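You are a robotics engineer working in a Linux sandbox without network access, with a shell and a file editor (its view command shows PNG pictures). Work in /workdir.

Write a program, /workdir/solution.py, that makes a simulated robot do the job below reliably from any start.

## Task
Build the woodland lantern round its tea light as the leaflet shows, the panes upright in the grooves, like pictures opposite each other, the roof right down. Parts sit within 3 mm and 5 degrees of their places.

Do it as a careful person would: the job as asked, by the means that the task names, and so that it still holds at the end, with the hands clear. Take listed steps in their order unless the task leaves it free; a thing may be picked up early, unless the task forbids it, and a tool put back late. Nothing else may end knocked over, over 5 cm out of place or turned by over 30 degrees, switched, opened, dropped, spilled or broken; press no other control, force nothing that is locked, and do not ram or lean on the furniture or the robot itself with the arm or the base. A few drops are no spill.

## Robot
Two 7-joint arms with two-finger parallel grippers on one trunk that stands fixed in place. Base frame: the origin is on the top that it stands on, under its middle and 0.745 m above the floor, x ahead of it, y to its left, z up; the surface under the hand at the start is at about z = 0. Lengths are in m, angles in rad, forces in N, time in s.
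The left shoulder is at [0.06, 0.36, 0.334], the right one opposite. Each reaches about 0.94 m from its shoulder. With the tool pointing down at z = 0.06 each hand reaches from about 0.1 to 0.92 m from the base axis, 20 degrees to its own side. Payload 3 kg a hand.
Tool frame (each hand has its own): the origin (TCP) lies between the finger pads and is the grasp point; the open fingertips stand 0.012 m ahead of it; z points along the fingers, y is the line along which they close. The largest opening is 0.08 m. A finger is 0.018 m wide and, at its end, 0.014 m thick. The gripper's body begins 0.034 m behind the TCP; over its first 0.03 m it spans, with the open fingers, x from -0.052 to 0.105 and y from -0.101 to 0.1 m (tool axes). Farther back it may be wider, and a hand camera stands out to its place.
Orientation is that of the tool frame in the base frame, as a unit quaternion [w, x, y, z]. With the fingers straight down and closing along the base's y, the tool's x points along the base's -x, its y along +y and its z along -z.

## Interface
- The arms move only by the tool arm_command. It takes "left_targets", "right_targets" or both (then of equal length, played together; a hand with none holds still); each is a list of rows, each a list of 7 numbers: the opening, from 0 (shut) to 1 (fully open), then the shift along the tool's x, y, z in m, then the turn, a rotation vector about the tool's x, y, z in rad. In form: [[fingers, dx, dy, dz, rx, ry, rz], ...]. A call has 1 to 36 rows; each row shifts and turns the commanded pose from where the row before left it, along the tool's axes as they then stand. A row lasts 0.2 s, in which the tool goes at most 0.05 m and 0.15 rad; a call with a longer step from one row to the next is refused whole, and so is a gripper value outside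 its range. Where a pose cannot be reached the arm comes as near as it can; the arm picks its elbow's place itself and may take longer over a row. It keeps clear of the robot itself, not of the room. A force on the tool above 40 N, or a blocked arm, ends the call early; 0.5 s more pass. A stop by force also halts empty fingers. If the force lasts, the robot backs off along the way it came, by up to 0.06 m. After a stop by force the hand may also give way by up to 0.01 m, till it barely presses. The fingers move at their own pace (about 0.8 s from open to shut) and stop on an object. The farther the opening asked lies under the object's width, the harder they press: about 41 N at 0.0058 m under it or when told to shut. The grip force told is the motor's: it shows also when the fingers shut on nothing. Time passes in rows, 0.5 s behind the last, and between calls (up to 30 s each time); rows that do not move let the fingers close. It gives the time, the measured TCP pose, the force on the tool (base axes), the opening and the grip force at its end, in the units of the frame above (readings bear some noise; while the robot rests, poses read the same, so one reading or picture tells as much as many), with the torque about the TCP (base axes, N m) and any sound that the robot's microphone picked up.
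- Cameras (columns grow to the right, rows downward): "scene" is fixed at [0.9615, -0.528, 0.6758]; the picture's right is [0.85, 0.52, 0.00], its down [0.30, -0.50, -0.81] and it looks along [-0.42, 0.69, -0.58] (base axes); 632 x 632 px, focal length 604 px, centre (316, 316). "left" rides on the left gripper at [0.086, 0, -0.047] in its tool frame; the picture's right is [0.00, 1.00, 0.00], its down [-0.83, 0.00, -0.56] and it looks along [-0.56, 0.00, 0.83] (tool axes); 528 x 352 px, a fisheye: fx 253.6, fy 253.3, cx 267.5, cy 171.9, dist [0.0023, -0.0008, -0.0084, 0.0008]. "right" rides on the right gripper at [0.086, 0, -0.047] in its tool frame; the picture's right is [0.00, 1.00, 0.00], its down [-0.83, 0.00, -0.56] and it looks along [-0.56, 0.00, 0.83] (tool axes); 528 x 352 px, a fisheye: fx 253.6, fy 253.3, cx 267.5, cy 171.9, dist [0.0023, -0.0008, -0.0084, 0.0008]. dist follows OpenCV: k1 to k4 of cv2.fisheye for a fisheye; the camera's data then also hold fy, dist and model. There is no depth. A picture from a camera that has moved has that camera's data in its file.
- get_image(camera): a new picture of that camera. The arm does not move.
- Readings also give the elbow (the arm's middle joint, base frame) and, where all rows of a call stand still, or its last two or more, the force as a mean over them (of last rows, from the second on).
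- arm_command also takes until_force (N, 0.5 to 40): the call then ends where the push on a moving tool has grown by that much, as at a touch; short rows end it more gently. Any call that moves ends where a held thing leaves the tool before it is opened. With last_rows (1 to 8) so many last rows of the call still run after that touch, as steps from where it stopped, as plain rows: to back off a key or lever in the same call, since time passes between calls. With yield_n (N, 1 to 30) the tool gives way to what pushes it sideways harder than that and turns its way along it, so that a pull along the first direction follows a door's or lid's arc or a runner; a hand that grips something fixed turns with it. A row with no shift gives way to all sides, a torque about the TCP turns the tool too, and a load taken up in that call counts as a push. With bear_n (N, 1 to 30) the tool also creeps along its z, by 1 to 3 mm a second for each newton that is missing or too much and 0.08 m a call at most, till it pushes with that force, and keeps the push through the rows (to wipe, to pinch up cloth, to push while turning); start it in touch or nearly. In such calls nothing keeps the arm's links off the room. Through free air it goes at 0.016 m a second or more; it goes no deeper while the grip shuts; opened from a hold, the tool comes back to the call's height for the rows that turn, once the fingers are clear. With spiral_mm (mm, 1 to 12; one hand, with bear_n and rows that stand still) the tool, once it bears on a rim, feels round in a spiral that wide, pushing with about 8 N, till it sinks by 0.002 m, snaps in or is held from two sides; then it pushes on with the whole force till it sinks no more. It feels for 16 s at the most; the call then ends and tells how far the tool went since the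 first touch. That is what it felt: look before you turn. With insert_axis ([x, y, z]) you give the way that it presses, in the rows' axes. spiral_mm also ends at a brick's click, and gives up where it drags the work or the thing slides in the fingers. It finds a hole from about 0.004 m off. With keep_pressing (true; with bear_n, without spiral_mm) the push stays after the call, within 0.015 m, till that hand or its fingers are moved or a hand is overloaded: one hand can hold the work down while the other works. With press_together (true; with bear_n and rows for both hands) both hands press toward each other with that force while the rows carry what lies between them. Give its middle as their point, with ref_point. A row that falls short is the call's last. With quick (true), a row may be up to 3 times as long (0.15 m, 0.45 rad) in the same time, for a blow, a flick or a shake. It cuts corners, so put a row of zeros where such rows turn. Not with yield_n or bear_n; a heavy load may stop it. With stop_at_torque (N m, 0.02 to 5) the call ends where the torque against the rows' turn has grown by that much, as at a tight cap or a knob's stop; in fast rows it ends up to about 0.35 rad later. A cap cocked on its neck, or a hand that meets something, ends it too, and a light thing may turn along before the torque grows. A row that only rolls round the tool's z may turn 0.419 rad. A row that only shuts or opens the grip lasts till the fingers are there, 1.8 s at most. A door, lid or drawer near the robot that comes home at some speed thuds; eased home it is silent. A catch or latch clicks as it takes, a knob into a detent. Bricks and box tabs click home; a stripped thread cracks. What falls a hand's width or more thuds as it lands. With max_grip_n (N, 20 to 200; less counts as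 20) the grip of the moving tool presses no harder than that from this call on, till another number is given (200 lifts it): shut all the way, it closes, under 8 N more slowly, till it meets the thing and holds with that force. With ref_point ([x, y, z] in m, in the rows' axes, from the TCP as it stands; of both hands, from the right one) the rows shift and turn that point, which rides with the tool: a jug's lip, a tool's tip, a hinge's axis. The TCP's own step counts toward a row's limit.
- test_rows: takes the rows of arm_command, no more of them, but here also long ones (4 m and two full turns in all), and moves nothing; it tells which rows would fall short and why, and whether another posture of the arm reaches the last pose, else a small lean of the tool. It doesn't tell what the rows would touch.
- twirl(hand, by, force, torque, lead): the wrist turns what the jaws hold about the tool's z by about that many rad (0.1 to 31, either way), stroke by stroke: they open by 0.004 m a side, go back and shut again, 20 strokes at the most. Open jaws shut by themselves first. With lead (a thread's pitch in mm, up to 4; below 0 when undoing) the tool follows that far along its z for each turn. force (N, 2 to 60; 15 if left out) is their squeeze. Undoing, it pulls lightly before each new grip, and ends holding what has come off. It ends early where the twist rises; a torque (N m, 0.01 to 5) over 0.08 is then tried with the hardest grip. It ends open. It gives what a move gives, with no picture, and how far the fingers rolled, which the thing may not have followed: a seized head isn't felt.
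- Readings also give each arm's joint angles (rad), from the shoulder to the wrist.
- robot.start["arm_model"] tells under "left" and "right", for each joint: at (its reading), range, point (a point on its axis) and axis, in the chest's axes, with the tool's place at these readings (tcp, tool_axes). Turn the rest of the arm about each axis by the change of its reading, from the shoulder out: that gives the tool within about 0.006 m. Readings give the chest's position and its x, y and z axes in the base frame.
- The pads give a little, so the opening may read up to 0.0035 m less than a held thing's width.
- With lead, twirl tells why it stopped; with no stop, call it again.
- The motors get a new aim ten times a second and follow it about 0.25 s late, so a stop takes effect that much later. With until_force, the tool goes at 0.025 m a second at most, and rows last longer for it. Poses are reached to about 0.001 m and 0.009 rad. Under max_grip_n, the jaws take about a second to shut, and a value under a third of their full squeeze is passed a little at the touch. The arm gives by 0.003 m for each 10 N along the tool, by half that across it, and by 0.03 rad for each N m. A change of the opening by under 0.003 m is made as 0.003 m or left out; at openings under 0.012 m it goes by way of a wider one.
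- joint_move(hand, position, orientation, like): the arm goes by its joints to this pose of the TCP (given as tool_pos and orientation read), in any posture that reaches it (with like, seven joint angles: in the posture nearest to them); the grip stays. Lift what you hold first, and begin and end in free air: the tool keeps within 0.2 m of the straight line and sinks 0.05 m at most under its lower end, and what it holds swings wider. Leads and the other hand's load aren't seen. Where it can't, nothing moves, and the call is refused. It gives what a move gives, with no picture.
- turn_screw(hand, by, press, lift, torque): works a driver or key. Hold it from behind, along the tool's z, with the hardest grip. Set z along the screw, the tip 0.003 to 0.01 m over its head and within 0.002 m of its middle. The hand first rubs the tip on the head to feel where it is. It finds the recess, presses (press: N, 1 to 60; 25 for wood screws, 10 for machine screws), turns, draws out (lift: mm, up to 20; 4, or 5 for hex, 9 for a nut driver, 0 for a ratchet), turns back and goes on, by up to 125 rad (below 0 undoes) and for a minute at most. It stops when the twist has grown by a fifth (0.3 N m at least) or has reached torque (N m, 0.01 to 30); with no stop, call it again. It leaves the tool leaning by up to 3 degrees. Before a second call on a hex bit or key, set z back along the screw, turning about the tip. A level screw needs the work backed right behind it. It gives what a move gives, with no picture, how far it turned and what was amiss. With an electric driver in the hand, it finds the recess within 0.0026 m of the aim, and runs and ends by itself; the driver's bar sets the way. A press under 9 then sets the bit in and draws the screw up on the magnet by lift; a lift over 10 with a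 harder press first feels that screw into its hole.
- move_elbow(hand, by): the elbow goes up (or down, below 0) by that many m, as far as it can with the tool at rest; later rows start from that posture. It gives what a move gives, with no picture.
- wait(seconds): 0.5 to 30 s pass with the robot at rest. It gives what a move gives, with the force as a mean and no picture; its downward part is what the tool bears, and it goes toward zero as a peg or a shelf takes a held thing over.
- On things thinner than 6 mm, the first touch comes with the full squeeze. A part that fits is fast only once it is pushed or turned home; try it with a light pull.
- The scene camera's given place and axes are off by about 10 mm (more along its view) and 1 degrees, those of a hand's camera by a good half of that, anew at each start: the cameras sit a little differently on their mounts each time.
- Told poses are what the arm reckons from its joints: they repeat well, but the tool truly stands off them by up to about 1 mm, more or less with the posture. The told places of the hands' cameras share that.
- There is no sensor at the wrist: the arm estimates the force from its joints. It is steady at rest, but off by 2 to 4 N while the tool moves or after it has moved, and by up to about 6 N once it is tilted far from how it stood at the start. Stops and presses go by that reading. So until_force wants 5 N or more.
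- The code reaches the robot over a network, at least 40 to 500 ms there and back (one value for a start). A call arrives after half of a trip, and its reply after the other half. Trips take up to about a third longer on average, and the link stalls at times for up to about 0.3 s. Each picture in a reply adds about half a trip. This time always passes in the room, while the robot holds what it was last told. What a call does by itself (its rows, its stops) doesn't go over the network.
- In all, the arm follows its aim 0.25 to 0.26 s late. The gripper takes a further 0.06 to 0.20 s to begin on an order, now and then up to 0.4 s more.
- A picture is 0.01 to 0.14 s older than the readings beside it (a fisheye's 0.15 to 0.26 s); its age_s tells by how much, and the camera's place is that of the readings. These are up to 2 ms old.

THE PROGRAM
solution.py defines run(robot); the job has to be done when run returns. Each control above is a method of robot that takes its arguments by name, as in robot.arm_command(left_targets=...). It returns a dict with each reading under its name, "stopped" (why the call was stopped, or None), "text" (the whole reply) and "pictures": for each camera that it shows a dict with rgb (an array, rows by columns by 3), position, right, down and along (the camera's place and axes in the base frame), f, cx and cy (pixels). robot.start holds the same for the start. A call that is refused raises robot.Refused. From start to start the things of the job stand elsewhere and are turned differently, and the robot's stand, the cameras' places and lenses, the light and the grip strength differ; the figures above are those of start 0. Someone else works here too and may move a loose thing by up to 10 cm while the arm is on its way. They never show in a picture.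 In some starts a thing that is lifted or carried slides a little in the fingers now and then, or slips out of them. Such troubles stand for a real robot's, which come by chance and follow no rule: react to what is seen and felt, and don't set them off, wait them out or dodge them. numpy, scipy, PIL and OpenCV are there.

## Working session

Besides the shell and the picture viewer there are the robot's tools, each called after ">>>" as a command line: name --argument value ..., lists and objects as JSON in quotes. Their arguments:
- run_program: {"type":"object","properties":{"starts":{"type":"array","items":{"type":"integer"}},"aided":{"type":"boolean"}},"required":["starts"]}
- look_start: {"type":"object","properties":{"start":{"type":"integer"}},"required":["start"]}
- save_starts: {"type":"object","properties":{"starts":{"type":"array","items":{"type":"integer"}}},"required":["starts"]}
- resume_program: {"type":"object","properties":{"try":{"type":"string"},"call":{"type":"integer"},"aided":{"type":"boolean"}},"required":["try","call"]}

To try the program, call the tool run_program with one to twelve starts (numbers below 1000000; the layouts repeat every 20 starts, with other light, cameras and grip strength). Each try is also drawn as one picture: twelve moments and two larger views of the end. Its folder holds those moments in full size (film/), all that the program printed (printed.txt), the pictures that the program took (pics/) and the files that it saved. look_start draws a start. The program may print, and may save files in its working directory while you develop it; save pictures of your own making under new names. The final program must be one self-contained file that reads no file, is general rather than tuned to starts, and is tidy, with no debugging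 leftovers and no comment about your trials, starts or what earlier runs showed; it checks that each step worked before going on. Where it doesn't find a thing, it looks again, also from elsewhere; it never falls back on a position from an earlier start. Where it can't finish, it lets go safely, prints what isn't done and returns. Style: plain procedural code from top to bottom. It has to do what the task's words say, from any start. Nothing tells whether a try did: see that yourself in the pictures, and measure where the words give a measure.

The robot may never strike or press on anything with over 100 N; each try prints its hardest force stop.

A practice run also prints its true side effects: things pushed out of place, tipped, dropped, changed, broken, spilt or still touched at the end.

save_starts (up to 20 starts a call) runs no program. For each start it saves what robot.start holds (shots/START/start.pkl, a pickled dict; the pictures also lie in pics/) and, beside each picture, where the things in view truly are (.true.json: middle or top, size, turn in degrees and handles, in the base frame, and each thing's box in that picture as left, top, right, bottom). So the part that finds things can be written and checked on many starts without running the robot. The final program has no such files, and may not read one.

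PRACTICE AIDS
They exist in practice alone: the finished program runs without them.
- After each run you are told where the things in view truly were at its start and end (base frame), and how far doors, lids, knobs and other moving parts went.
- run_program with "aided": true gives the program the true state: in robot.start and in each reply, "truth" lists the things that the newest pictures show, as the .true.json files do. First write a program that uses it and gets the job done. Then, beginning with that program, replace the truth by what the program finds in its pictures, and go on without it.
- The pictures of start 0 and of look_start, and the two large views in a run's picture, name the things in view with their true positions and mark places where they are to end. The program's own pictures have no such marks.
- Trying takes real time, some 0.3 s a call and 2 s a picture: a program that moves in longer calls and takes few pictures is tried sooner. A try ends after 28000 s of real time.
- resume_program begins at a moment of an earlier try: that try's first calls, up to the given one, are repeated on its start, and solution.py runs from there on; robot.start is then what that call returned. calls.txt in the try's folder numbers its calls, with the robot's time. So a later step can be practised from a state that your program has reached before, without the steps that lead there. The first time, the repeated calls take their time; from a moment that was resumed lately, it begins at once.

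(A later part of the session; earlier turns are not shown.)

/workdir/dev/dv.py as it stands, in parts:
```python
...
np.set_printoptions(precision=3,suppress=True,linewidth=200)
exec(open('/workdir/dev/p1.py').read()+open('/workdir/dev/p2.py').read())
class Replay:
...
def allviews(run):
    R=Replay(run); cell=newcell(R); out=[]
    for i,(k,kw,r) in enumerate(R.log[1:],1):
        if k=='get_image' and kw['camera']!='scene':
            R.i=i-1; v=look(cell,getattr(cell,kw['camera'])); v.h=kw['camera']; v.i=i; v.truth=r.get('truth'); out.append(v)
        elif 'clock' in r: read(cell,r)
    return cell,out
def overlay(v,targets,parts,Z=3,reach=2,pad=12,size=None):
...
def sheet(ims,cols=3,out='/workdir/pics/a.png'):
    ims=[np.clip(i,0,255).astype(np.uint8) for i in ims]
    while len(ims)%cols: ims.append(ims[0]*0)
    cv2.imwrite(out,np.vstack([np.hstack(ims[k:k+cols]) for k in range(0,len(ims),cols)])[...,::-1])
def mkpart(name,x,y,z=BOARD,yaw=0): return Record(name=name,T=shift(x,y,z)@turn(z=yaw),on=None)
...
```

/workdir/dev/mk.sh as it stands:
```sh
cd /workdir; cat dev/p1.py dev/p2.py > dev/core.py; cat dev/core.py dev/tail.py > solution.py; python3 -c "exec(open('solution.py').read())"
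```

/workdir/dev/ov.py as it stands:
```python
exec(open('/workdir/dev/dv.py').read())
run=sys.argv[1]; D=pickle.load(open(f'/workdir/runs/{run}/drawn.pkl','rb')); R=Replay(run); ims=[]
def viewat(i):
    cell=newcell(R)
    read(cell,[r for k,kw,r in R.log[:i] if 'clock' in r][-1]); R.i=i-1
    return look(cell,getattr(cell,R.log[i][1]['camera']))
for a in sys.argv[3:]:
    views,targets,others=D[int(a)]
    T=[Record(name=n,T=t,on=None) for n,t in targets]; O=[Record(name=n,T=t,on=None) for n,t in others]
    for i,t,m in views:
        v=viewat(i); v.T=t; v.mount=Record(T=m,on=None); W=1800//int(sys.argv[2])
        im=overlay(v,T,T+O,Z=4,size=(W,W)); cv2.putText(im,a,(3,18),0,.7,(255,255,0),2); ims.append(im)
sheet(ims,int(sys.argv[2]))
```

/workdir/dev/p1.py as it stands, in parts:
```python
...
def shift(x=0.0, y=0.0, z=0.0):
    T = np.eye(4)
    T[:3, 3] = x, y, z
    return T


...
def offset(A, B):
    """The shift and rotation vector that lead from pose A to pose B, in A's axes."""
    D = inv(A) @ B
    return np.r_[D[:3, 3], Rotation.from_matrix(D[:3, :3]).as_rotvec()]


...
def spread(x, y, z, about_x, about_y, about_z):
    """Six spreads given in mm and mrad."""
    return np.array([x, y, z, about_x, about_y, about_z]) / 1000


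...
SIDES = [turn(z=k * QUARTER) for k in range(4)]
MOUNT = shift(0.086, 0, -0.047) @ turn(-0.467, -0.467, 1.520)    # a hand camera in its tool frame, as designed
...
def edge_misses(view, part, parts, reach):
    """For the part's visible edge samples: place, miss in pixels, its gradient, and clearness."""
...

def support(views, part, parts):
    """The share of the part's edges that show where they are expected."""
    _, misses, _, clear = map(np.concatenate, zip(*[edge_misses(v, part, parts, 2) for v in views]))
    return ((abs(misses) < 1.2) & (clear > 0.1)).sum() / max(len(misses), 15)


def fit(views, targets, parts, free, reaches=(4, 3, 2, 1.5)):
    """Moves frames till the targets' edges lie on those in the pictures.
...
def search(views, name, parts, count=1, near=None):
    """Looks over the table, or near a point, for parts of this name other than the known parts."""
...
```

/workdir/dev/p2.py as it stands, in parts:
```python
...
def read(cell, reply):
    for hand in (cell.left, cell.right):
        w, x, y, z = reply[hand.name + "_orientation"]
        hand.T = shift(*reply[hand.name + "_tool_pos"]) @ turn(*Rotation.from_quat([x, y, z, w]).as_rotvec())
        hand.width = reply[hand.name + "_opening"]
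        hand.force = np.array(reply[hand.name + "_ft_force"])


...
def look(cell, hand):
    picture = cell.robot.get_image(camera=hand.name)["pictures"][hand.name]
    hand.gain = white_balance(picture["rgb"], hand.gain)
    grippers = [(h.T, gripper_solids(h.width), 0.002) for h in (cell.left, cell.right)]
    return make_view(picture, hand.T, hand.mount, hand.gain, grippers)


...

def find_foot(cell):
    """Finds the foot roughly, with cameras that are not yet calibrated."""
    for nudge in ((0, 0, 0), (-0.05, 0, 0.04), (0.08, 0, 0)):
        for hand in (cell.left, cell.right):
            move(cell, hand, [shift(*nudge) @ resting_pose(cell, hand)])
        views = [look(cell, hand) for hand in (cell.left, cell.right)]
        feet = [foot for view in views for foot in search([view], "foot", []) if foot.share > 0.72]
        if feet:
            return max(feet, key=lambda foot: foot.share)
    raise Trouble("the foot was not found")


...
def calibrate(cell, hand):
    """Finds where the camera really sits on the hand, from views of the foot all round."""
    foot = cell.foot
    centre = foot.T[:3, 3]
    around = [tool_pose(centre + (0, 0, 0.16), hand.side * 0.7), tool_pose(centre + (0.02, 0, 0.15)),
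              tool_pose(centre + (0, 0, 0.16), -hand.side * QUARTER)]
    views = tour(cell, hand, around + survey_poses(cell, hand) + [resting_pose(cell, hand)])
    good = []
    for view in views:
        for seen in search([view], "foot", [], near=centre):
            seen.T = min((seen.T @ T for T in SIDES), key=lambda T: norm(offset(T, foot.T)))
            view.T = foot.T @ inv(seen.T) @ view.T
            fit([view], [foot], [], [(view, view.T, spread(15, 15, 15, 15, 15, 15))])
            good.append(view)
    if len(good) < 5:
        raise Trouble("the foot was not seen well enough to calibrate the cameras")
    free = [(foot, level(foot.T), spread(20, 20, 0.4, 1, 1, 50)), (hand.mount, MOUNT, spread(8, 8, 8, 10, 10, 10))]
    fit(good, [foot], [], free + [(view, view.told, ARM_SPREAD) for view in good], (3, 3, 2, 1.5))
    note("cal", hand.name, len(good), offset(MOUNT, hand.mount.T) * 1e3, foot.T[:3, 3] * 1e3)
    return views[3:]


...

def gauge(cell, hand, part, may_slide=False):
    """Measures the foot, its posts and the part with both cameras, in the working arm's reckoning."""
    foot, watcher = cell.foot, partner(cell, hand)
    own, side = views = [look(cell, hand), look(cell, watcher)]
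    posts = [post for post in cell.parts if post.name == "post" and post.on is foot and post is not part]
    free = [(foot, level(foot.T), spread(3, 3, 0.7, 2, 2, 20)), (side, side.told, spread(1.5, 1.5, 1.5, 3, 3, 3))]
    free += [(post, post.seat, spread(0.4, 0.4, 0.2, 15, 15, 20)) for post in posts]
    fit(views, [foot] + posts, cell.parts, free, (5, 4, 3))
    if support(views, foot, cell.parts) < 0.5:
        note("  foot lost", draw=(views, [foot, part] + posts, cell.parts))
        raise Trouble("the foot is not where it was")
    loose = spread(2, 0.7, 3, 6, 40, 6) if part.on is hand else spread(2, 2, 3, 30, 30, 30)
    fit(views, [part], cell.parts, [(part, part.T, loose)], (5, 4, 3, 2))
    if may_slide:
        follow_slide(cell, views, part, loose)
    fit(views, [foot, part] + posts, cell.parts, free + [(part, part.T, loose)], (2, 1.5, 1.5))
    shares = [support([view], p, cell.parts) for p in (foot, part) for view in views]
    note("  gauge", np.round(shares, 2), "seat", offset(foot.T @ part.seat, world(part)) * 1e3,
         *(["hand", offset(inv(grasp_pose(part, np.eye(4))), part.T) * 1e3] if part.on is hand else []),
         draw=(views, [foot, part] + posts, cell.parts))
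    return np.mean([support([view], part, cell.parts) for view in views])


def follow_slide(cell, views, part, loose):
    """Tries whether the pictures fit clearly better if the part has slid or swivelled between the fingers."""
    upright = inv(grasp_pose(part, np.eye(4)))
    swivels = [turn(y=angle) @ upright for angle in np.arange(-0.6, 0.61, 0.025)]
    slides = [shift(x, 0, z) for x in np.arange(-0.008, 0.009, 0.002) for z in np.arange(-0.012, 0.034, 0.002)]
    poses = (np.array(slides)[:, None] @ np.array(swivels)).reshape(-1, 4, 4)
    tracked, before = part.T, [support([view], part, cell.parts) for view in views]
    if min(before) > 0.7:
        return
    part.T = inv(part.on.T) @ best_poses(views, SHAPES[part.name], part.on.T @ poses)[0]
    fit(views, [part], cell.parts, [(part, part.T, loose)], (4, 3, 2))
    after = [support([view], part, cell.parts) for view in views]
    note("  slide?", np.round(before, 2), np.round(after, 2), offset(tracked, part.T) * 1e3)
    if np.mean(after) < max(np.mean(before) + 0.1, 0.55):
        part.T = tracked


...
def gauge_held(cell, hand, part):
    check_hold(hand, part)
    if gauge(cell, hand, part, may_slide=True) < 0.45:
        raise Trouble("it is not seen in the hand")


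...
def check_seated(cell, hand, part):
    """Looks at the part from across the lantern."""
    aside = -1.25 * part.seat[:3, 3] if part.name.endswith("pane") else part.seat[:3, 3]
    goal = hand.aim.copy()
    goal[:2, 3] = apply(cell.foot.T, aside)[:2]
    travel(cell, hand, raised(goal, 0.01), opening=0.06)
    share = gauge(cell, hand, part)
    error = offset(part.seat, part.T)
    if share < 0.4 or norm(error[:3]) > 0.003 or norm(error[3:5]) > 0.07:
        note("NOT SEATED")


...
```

>>> run_program --starts '[20,21,22]' --aided true

```text
start 20: the program ran to its end; ended at 396 s after 321 calls; force stops 0; side effects: none; picture: runs/012_start20/film.png
truly, at the start (base frame, m): electric tea light middle [0.667, 0.159, 0.028], turned 166.0 degrees; grooved post middle [0.41, 0.196, 0.059], turned 90.0 degrees; grooved post middle [0.41, 0.242, 0.059], turned 90.0 degrees; grooved post middle [0.41, 0.288, 0.059], turned 90.0 degrees; grooved post middle [0.41, 0.334, 0.059], turned 90.0 degrees; fir pane middle [0.415, -0.115, 0.05], turned 90.0 degrees; toadstool pane middle [0.415, -0.22, 0.05], turned 90.0 degrees; toadstool pane middle [0.51, -0.115, 0.05], turned 90.0 degrees; fir pane middle [0.51, -0.22, 0.05], turned 90.0 degrees; lantern roof middle [0.555, 0.374, 0.036], turned 161.0 degrees; lantern foot middle [0.49, 0.05, 0.019], turned 90.0 degrees; lantern kit board middle [0.525, 0.05, 0.012], turned 90.0 degrees; lantern leaflet middle [0.231, 0.014, 0.133], turned 87.0 degrees
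truly, at the end (base frame, m): grooved post middle [0.53, 0.091, 0.065], turned -180.0 degrees; grooved post middle [0.45, 0.09, 0.065], turned -179.0 degrees; grooved post middle [0.53, 0.011, 0.065], turned -180.0 degrees; grooved post middle [0.45, 0.011, 0.065], turned 90.0 degrees; toadstool pane middle [0.49, 0.011, 0.07], turned 0.0 degrees; fir pane middle [0.53, 0.051, 0.07], turned 90.0 degrees; lantern roof middle [0.49, 0.05, 0.135], turned -179.0 degrees; lantern foot middle [0.49, 0.051, 0.019], turned 90.0 degrees; lantern leaflet middle [0.231, 0.014, 0.133], turned 87.0 degrees; lantern kit board middle [0.525, 0.05, 0.012], turned 90.0 degrees
320   gauge [1. 0.97 0.76 0.58] seat [0.5 0.1 -0.9 -11.4 1.3 1.1]
322 done
 calls 322 cpu 43

start 21: the program ran to its end; ended at 27 s after 19 calls; force stops 0; side effects: none; picture: runs/012_start21/film.png
truly, at the start (base frame, m): electric tea light middle [0.61, 0.152, 0.028], turned -55.0 degrees; grooved post middle [0.41, 0.196, 0.059], turned 90.0 degrees; grooved post middle [0.41, 0.242, 0.059], turned 90.0 degrees; grooved post middle [0.41, 0.288, 0.059], turned 90.0 degrees; grooved post middle [0.41, 0.334, 0.059], turned 90.0 degrees; fir pane middle [0.415, -0.115, 0.05], turned 90.0 degrees; toadstool pane middle [0.415, -0.22, 0.05], turned 90.0 degrees; toadstool pane middle [0.51, -0.115, 0.05], turned 90.0 degrees; fir pane middle [0.51, -0.22, 0.05], turned 90.0 degrees; lantern roof middle [0.569, 0.382, 0.036], turned 71.0 degrees; lantern foot middle [0.49, 0.05, 0.019], turned 90.0 degrees; lantern kit board middle [0.525, 0.05, 0.012], turned 90.0 degrees
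truly, at the end (base frame, m): electric tea light middle [0.61, 0.152, 0.028], turned -55.0 degrees; grooved post middle [0.41, 0.196, 0.059], turned 90.0 degrees; grooved post middle [0.41, 0.242, 0.059], turned 90.0 degrees; grooved post middle [0.41, 0.288, 0.059], turned 90.0 degrees; grooved post middle [0.41, 0.334, 0.059], turned 90.0 degrees; fir pane middle [0.415, -0.115, 0.05], turned 90.0 degrees; toadstool pane middle [0.415, -0.22, 0.05], turned 90.0 degrees; toadstool pane middle [0.51, -0.115, 0.05], turned 90.0 degrees; fir pane middle [0.51, -0.22, 0.05], turned 90.0 degrees; lantern roof middle [0.569, 0.382, 0.036], turned 71.0 degrees; lantern foot middle [0.49, 0.05, 0.019], turned 90.0 degrees; lantern kit board middle [0.525, 0.05, 0.012], turned 90.0 degrees; lantern leaflet middle [0.238, 0.039, 0.133], turned 85.0 degrees
    raise Trouble("the foot was not seen well enough to calibrate the cameras")
<run_path>.Trouble: the foot was not seen well enough to calibrate the cameras
 calls 20 cpu 5

start 22: the program ran to its end; ended at 570 s after 362 calls; force stops 0; side effects: none; picture: runs/012_start22/film.png
truly, at the start (base frame, m): electric tea light middle [0.696, 0.191, 0.028], turned -111.0 degrees; grooved post middle [0.46, 0.196, 0.059], turned 90.0 degrees; grooved post middle [0.46, 0.242, 0.059], turned 90.0 degrees; grooved post middle [0.46, 0.288, 0.059], turned 90.0 degrees; grooved post middle [0.46, 0.334, 0.059], turned 90.0 degrees; fir pane middle [0.465, -0.115, 0.05], turned 90.0 degrees; toadstool pane middle [0.465, -0.22, 0.05], turned 90.0 degrees; toadstool pane middle [0.56, -0.115, 0.05], turned 90.0 degrees; fir pane middle [0.56, -0.22, 0.05], turned 90.0 degrees; lantern roof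 middle [0.631, 0.346, 0.036], turned 98.0 degrees; lantern foot middle [0.54, 0.05, 0.019], turned 90.0 degrees; lantern kit board middle [0.575, 0.05, 0.012], turned 90.0 degrees; lantern leaflet middle [0.294, 0.081, 0.133], turned 88.0 degrees
truly, at the end (base frame, m): grooved post middle [0.578, 0.09, 0.065], turned -179.0 degrees; grooved post middle [0.498, 0.09, 0.065], turned -179.0 degrees; grooved post middle [0.579, 0.01, 0.065], turned -179.0 degrees; grooved post middle [0.499, 0.01, 0.065], turned 90.0 degrees; fir pane middle [0.499, 0.049, 0.07], turned 90.0 degrees; toadstool pane middle [0.539, 0.01, 0.07], turned 1.0 degrees; fir pane middle [0.579, 0.05, 0.07], turned 91.0 degrees; lantern roof middle [0.538, 0.05, 0.135], turned 91.0 degrees; lantern leaflet middle [0.294, 0.081, 0.133], turned 88.0 degrees; lantern foot middle [0.539, 0.05, 0.019], turned 90.0 degrees; lantern kit board middle [0.574, 0.05, 0.012], turned 90.0 degrees
361   gauge [1. 1. 0.75 0.56] seat [-0.4 -0.3 -0.1 -1.8 6. 0.9]
363 done
 calls 363 cpu 61
```

```bash
cd /workdir; cat runs/012_start21/log.txt | head -5; grep -v "gauge\|look\|grip" runs/012_start22/log.txt | cut -c1-110; cat > dev/t5.py <<'E'
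exec(open('/workdir/dev/dv.py').read())
cell,V=allviews('012_start21')
foot=mkpart('foot',.49,.05); ims=[]
for v in V:
    f=search([v],'foot',[],near=foot.T[:3,3]); print(v.i,v.h,[(round(p.share,2),p.T[:3,3]) for p in f],getattr(cell,v.h).gain)
    ims.append(overlay(v,f,[],Z=1))
sheet(ims,3)
E
python3 dev/t5.py
```

```text
Traceback (most recent call last):
  File "solution.py", line 895, in run
    try: _run(rec)
         ~~~~^^^^^
  File "solution.py", line 866, in run
 20 cal left 6 [-4.6 3.1 14.5 -11.5 -5.3 -3.5] [540.1 49.2 9. ]
103   line [0.7 -3.4]
106   line [0.4 -4.3]
107   lower 11.3 False [0.6 0.8 -1.5] [501.4 90.4 104.5]
109   enter 0.28511641480301675 7.753956562458131
110   lower 8.2 False [-1. 1. 5.1] [501.5 90.6 98.4]
115   lower 29.0 True [0.9 2.9 1.1] [500.9 89.6 127. ]
115   press True -0.6
119 post left
128   slide? [0.78 0.65] [0.96 0.73] [0. 0. -19.8 0.9 -0.4 -0.1]
131   line [0.5 -4. ]
132   lower 10.9 False [0.8 1.6 0.6] [580.6 10.6 124.7]
134   enter 0.22824747463610384 7.167647748005444
135   lower 8.7 False [0.6 2.6 6.3] [581.1 10.5 118.6]
140   lower 29.0 True [2. 0. -0.1] [579.6 10.2 127.1]
140   press True -0.6
144 post left
156   line [0.6 -4.2]
157   lower 11.1 False [0. 1.4 0.4] [499.7 10. 105. ]
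159   enter 0.3117210910766506 7.528034420062881
160   lower 8.4 True [0.2 1.8 0.6] [500.4 10.3 99.1]
165   lower 29.0 True [1.4 0.3 0.9] [501.1 9.9 127.1]
165   press True -0.6
169 fir pane right
179   slide? [0.62 0.93] [0.62 0.93] [-0.01 -0. 0.01 0.01 0.26 -0.04]
182   slide? [0.63 0.91] [0.65 0.9 ] [0. -0.02 0.01 -0.37 -0.31 0.49]
182   line [0.7 -4.5]
185   slide? [0.69 0.91] [0.69 0.91] [-0.1 0. -0. -0.3 0.5 1.4]
185   line [0.4 -4. ]
186   lower 11.0 False [1.2 0.3 2.6] [500.2 50. 173.6]
188   enter 0.44567611696630655 6.651077312230435
189   lower 81.3 True [1.9 0. 2.2] [501. 49.3 95.2]
194   lower 29.0 True [0.5 0.1 2.2] [500.2 49.1 122.9]
194   press True 0.2
198 fir pane right
210   line [0.3 -4.4]
211   lower 11.4 False [1.5 0.2 1.9] [580.2 50.4 172.1]
213   enter 0.17993306954280833 7.542994407884788
214   lower 80.4 True [0.1 1. 2.2] [580.2 50.1 93.8]
219   lower 29.0 True [2.2 0. 2. ] [579.6 49.8 122.8]
219   press True -0.3
223 toadstool pane right
232   slide? [0.61 0.99] [0.63 0.99] [0. 0. -0. 0.4 -1.3 -0.1]
235   slide? [0.58 0.98] [0.63 0.98] [-0.1 -0.2 -0.1 -3.1 -0.6 -1.1]
235   line [0.3 -2.9]
236   lower 9.9 False [1.6 0.6 1.8] [540.1 10.5 173.9]
238   slide? [0.56 0.99] [0.58 0.99] [-0.1 -0.2 -0. -1.9 1.2 -1.4]
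238   enter 0.11331449458213544 6.770015835416289
239   lower 81.1 True [0.5 -0.3 2.1] [539.6 9.9 95. ]
244   lower 29.0 True [1.2 -0.1 2. ] [539.3 11. 122.8]
244   press True -0.4
248 NOT SEATED
248 toadstool pane right
257   slide? [0.66 0.96] [0.65 0.96] [0. 0.01 0.01 0.06 0.05 0.02]
260   slide? [0.55 0.94] [0.63 0.94] [-0.2 -0.2 0. 0.1 -0.3 -3.2]
260   line [0.3 -5. ]
261   lower 11.9 False [0.3 -0.1 2.3] [537.4 89.7 174.1]
263   slide? [0.64 0.9 ] [0.66 0.91] [0.1 -0. -0.1 0.5 -4.2 -0.5]
263   enter 0.21058373826974597 7.061924099645848
264   lower 80.8 False [2.1 -0.8 4.2] [538. 89.7 95.4]
269   lower 29.0 True [0.6 0.2 1.8] [538.5 91.1 122.8]
269   press True -0.5
273 roof left
281 TROUBLE it slipped from the fingers
301 stock foot 0.97 [539.  50.] roof 0.88 [625. 307.]
301 roof left
309 TROUBLE it slipped from the fingers
329 stock foot 0.97 [539.  50.] roof 0.94 [623. 309.]
329 roof left
339   slide? [0.84 0.55] [0.85 0.55] [-0.01 0.02 0.02 -0.47 -0.19 0.01]
342   slide? [0.82 0.59] [0.84 0.55] [0. -0.1 0. 4.5 -1. 2.2]
342   line [1.8 -4. ]
345   slide? [0.88 0.51] [0.88 0.5 ] [0. -0.1 0. 4.9 -0.5 2.3]
345   line [1. -5.2]
348   slide? [0.8 0.58] [0.8 0.58] [0. -0.1 0. 3.8 -0.9 2.2]
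348   line [0.4 -4.3]
349   lower 10.9 False [3.1 1.2 -0.5] [540.4 50.1 155.7]
351   slide? [0.82 0.55] [0.82 0.51] [0. -0.1 0. 3.6 -1. 2.4]
351   enter 0.5535515673408333 7.05100960846806
352   lower 1.7 False [3.3 1.5 2. ] [540.5 50. 155.7]
357   lower 29.0 True [0.9 2.2 2. ] [540.7 49.6 174.1]
357   press True -0.2
363 done
3 left [(np.float64(0.49), array([0.485, 0.058, 0.009]))] [0.871 0.871 0.883]
4 right [(np.float64(0.96), array([0.488, 0.057, 0.01 ]))] [0.931 0.98  1.026]
7 left [] [0.871 0.871 0.883]
9 left [] [0.871 0.871 0.883]
11 left [] [0.871 0.871 0.883]
13 left [(np.float64(0.35), array([0.491, 0.067, 0.009]))] [0.871 0.871 0.883]
15 left [(np.float64(0.54), array([0.49 , 0.064, 0.009]))] [0.871 0.871 0.883]
17 left [(np.float64(0.41), array([0.479, 0.056, 0.009]))] [0.871 0.871 0.883]
19 left [(np.float64(0.53), array([0.484, 0.058, 0.009]))] [0.871 0.871 0.883]
```

View /workdir/pics/a.png

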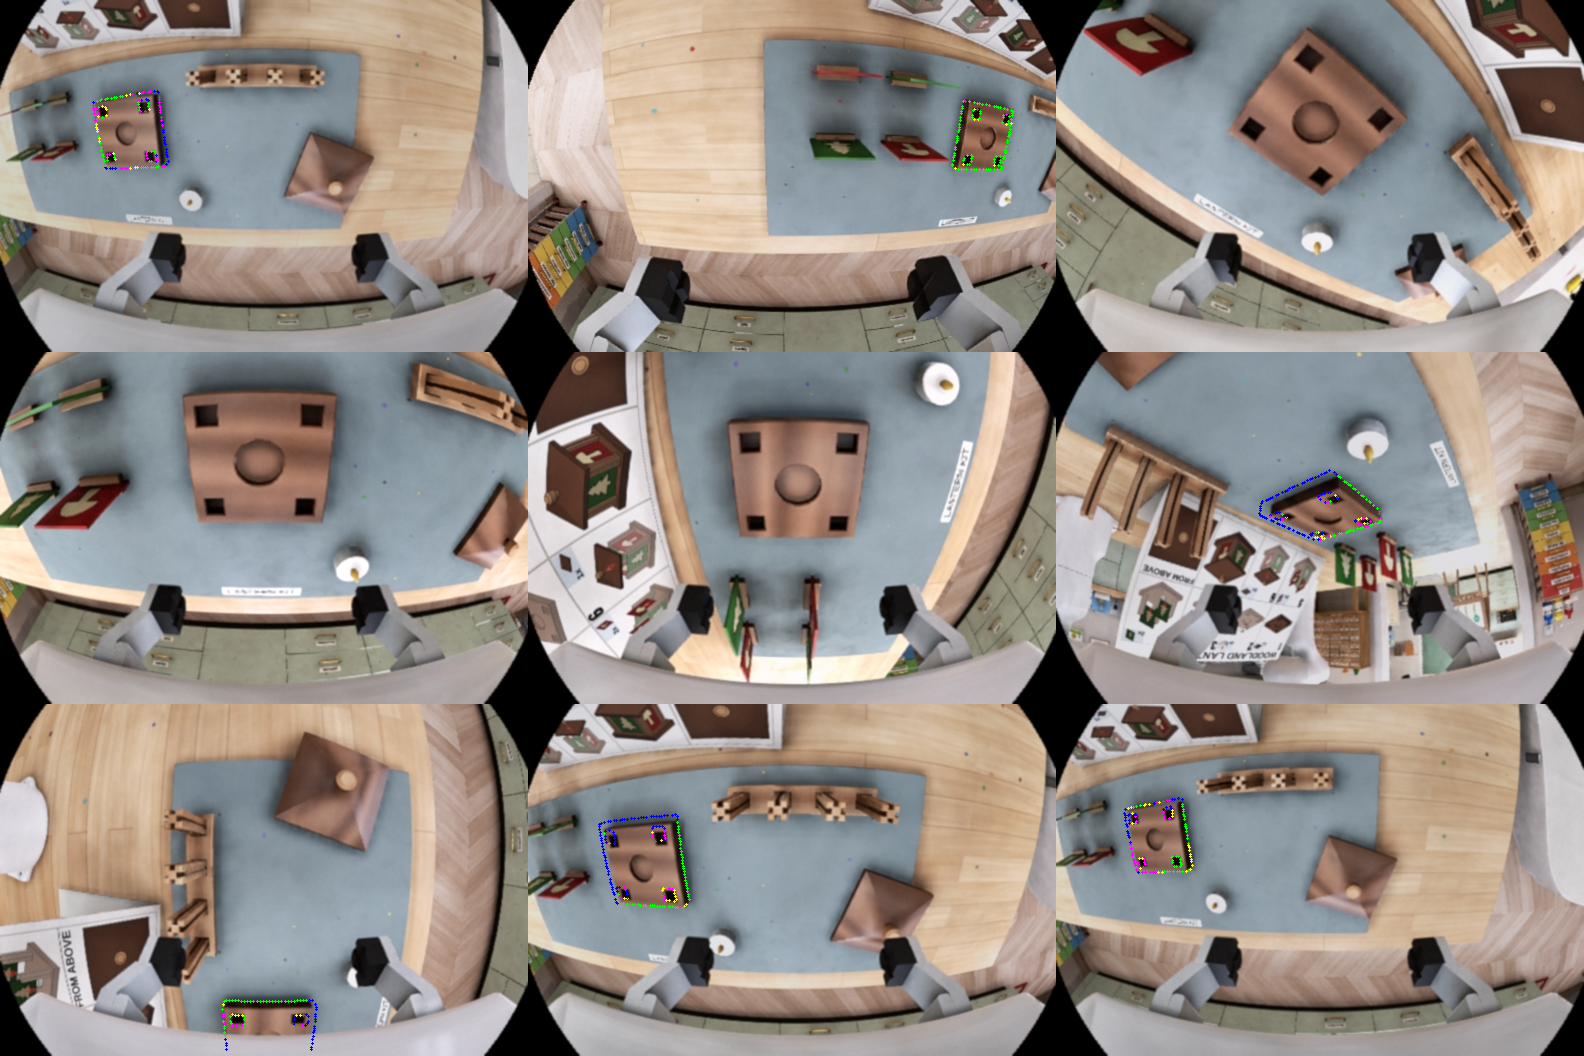

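```bash
cd /workdir && python3 - <<'E'
s=open('dev/p2.py').read()
s=s.replace('''def find_foot(cell):
''','''def sight_foot(view, near=None):
    """Finds the foot in one picture of a camera whose place, most of all along its view, is not yet known."""
    found = []
    for depth in (0, 0.012, -0.012, 0.024, -0.024):
        view.T = view.told @ MOUNT @ shift(z=depth) @ inv(MOUNT)
        for foot in search([view], "foot", [], near=near):
            foot.seen_from = view.T
            found.append(foot)
        if any(foot.share > 0.85 for foot in found):
            break
    return max(found, key=lambda foot: foot.share, default=None)


def find_foot(cell):
''')
s=s.replace('''        views = [look(cell, hand) for hand in (cell.left, cell.right)]
        feet = [foot for view in views for foot in search([view], "foot", []) if foot.share > 0.72]
        if feet:
''','''        feet = [sight_foot(look(cell, hand)) for hand in (cell.left, cell.right)]
        feet = [foot for foot in feet if foot and foot.share > 0.72]
        if feet:
''')
s=s.replace('''        for seen in search([view], "foot", [], near=centre):
            seen.T = min((seen.T @ T for T in SIDES), key=lambda T: norm(offset(T, foot.T)))
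            view.T = foot.T @ inv(seen.T) @ view.T
            fit([view], [foot], [], [(view, view.T, spread(15, 15, 15, 15, 15, 15))])
            good.append(view)
''','''        seen = sight_foot(view, centre)
        view.T = view.told
        if seen and seen.share > 0.6:
            seen.T = min((seen.T @ T for T in SIDES), key=lambda T: norm(offset(T, foot.T)))
            view.T = foot.T @ inv(seen.T) @ seen.seen_from
            fit([view], [foot], [], [(view, view.T, spread(15, 15, 15, 15, 15, 15))])
            good.append(view)
''')
s=s.replace("(hand.mount, MOUNT, spread(8, 8, 8, 10, 10, 10))","(hand.mount, MOUNT, spread(8, 8, 15, 10, 10, 10))")
open('dev/p2.py','w').write(s)
E
cat > dev/t5.py <<'E'
exec(open('/workdir/dev/dv.py').read())
def note(*a,draw=None): print(*a)
for run in ['012_start21','012_start22','012_start20']:
    t=time.time()
    try:
        R=Replay(run); R0=R; old=take_stock
        def take_stock(c,v): old(c,v); raise EOFError('ok')
        globals()['run'](R) if False else None
        exec(open('/workdir/dev/p2.py').read().split('def run(robot):')[1].join(['def run_(robot):','']))
        run_(R)
    except EOFError as e: print(run,e,round(time.time()-t,1))
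    take_stock=old
E
python3 dev/t5.py; grep -h "^248\|^247" runs/012_start22/log.txt;  python3 dev/ov.py 012_start22 4 248 75 128 47
```

```text
cal left 7 [ -0.398   4.764 -14.906  -4.761   2.942  -4.513] [490.025  49.27    9.063]
012_start21 diverged at 20 20.3
cal left 7 [ -4.685   2.531  14.551 -12.577  -5.161  -3.889] [540.049  49.457   8.977]
cal right 7 [-7.744  2.251 -3.09  -5.622 -0.125 -1.83 ] [540.251  50.535   8.92 ]
stock foot 0.98 [540.  51.] roof 0.93 [632. 347.] tea  0.84 [697. 192.] fir  0.58 [ 560. -221.] fir  0.57 [ 465. -116.] toad 0.73 [ 464. -221.] toad 0.73 [ 560. -116.] post 0.76 [460. 335.] post 0.71 [460. 197.] post 0.71 [460. 243.] post 0.61 [460. 289.]
012_start22 ok 44.3
cal left 7 [-4.084  0.521 -7.028  6.756 -9.108 -1.847] [490.158  49.109   9.   ]
cal right 7 [ 3.111  2.236 12.098 -5.056  6.503 11.54 ] [490.198  50.08    8.983]
stock foot 0.99 [490.  50.] roof 0.90 [555. 374.] tea  0.84 [668. 159.] fir  0.62 [ 414. -116.] fir  0.60 [ 510. -222.] toad 0.86 [ 414. -222.] toad 0.74 [ 510. -116.] post 0.71 [409. 334.] post 0.65 [410. 196.] post 0.62 [410. 242.] post 0.55 [410. 288.]
012_start20 ok 38.6
248   gauge [0.99 0.98 0.88 0.73] seat [0.4 -4. -1.2 -31.6 0.1 -5.3]
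248 NOT SEATED
248 toadstool pane right
```

View /workdir/pics/a.png

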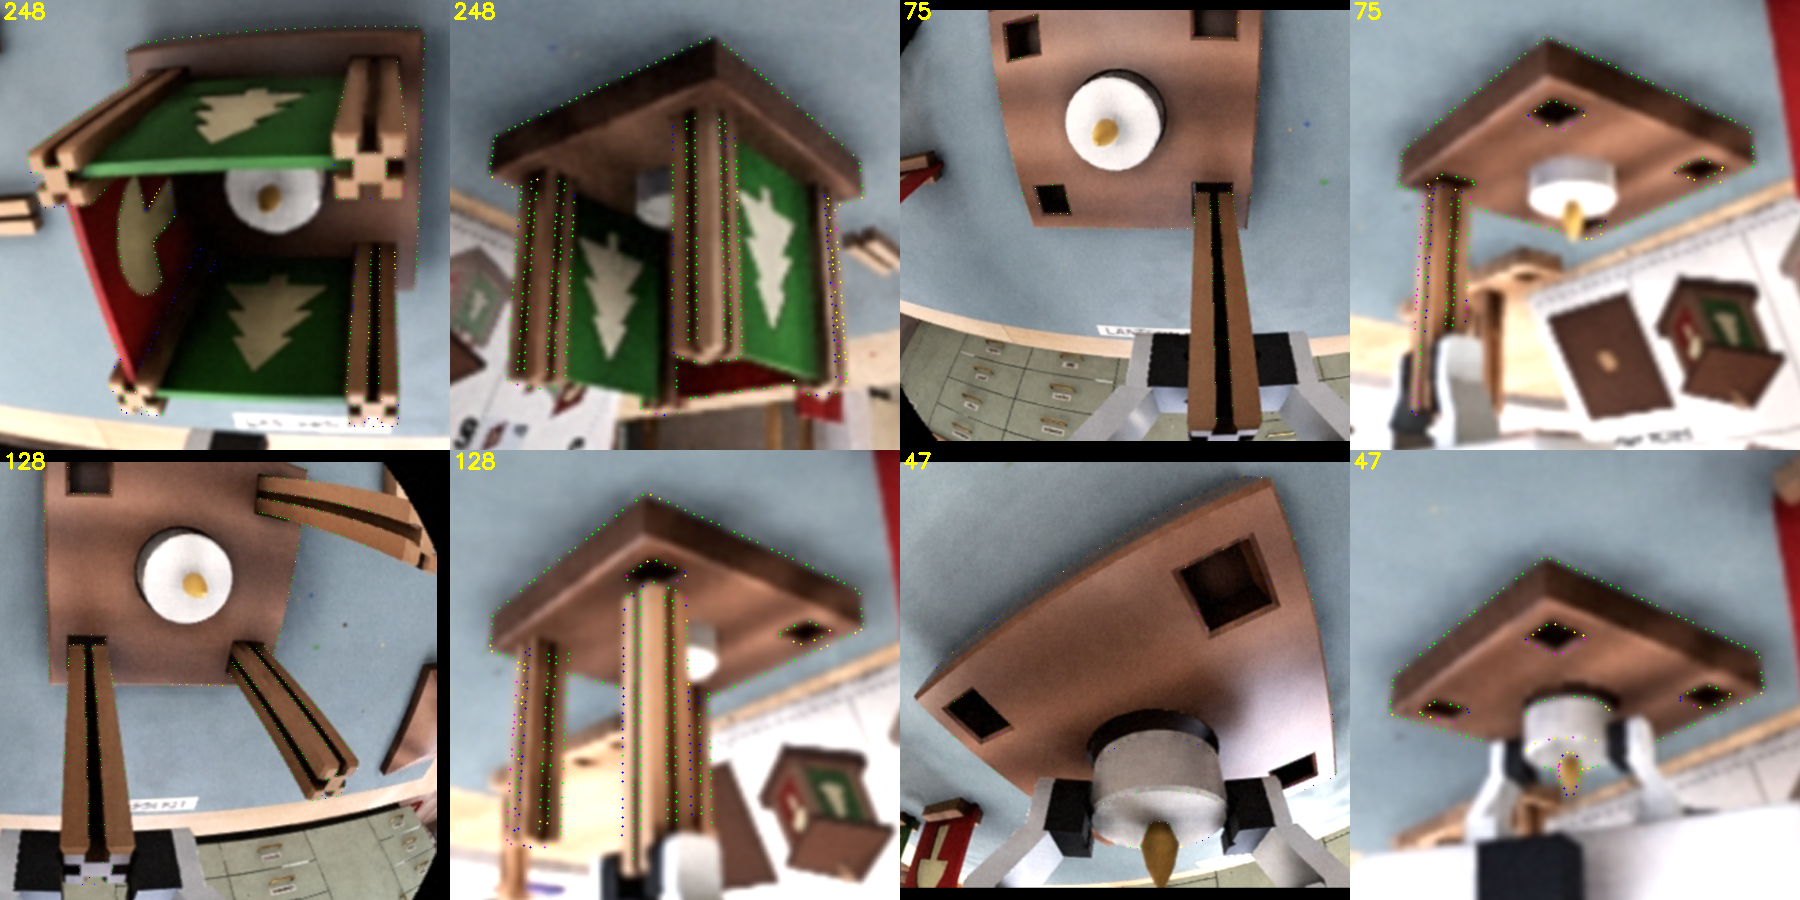

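```bash
cd /workdir && python3 - <<'E'
s=open('dev/p1.py').read()
s=s.replace('''def support(views, part, parts):
    """The share of the part's edges that show where they are expected."""
    _, misses, _, clear = map(np.concatenate, zip(*[edge_misses(v, part, parts, 2) for v in views]))
    return ((abs(misses) < 1.2) & (clear > 0.1)).sum() / max(len(misses), 15)
''','''def matches(views, part, parts):
    """For each visible edge sample of the part, whether it shows where it is expected."""
    _, misses, _, clear = map(np.concatenate, zip(*[edge_misses(v, part, parts, 2) for v in views]))
    return (abs(misses) < 1.2) & (clear > 0.1)


def support(views, part, parts):
    matched = matches(views, part, parts)
    return matched.sum() / max(len(matched), 15)
''')
open('dev/p1.py','w').write(s)
s=open('dev/p2.py').read()
s=s.replace("if any(foot.share > 0.85 for foot in found):","if any(foot.share > 0.78 for foot in found):")
s=s.replace('''    tracked, before = part.T, [support([view], part, cell.parts) for view in views]
    if min(before) > 0.7:
        return
''','''    tracked, before = part.T, matches(views, part, cell.parts)
''')
s=s.replace('''    after = [support([view], part, cell.parts) for view in views]
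    note("  slide?", np.round(before, 2), np.round(after, 2), offset(tracked, part.T) * 1e3)
    if np.mean(after) < max(np.mean(before) + 0.1, 0.55):
        part.T = tracked
''','''    after = matches(views, part, cell.parts)
    gain = after.sum() - (~after).sum() - before.sum() + (~before).sum()
    if norm(offset(tracked, part.T) * (1, 1, 1, 0.03, 0.03, 0.03)) > 0.001:
        note("  slide?", gain, f"{before.sum()}/{len(before)} {after.sum()}/{len(after)}", offset(tracked, part.T) * 1e3)
    if gain < 20 or after.mean() < 0.55:
        part.T = tracked
''')
s=s.replace('''    share = gauge(cell, hand, part)
    error = offset(part.seat, part.T)
    if share < 0.4 or norm(error[:3]) > 0.003 or norm(error[3:5]) > 0.07:
        note("NOT SEATED")
''','''    if gauge(cell, hand, part) < 0.4:
        note("NOT SEATED")
''')
s=s.replace('''    loose = spread(2, 0.7, 3, 6, 40, 6) if part.on is hand else spread(2, 2, 3, 30, 30, 30)
    fit(views, [part], cell.parts, [(part, part.T, loose)], (5, 4, 3, 2))
    if may_slide:
        follow_slide(cell, views, part, loose)
''','''    loose = spread(2, 0.7, 3, 6, 40, 6) if part.on is hand else spread(0.4, 0.4, 0.4, 8, 8, 15)
    if part.on is hand:
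        fit(views, [part], cell.parts, [(part, part.T, loose)], (5, 4, 3, 2))
        follow_slide(cell, views, part, loose)
''').replace("def gauge(cell, hand, part, may_slide=False):","def gauge(cell, hand, part):").replace("gauge(cell, hand, part, may_slide=True)","gauge(cell, hand, part)")
open('dev/p2.py','w').write(s)
E
sh dev/mk.sh
```

```text
(no output)
```

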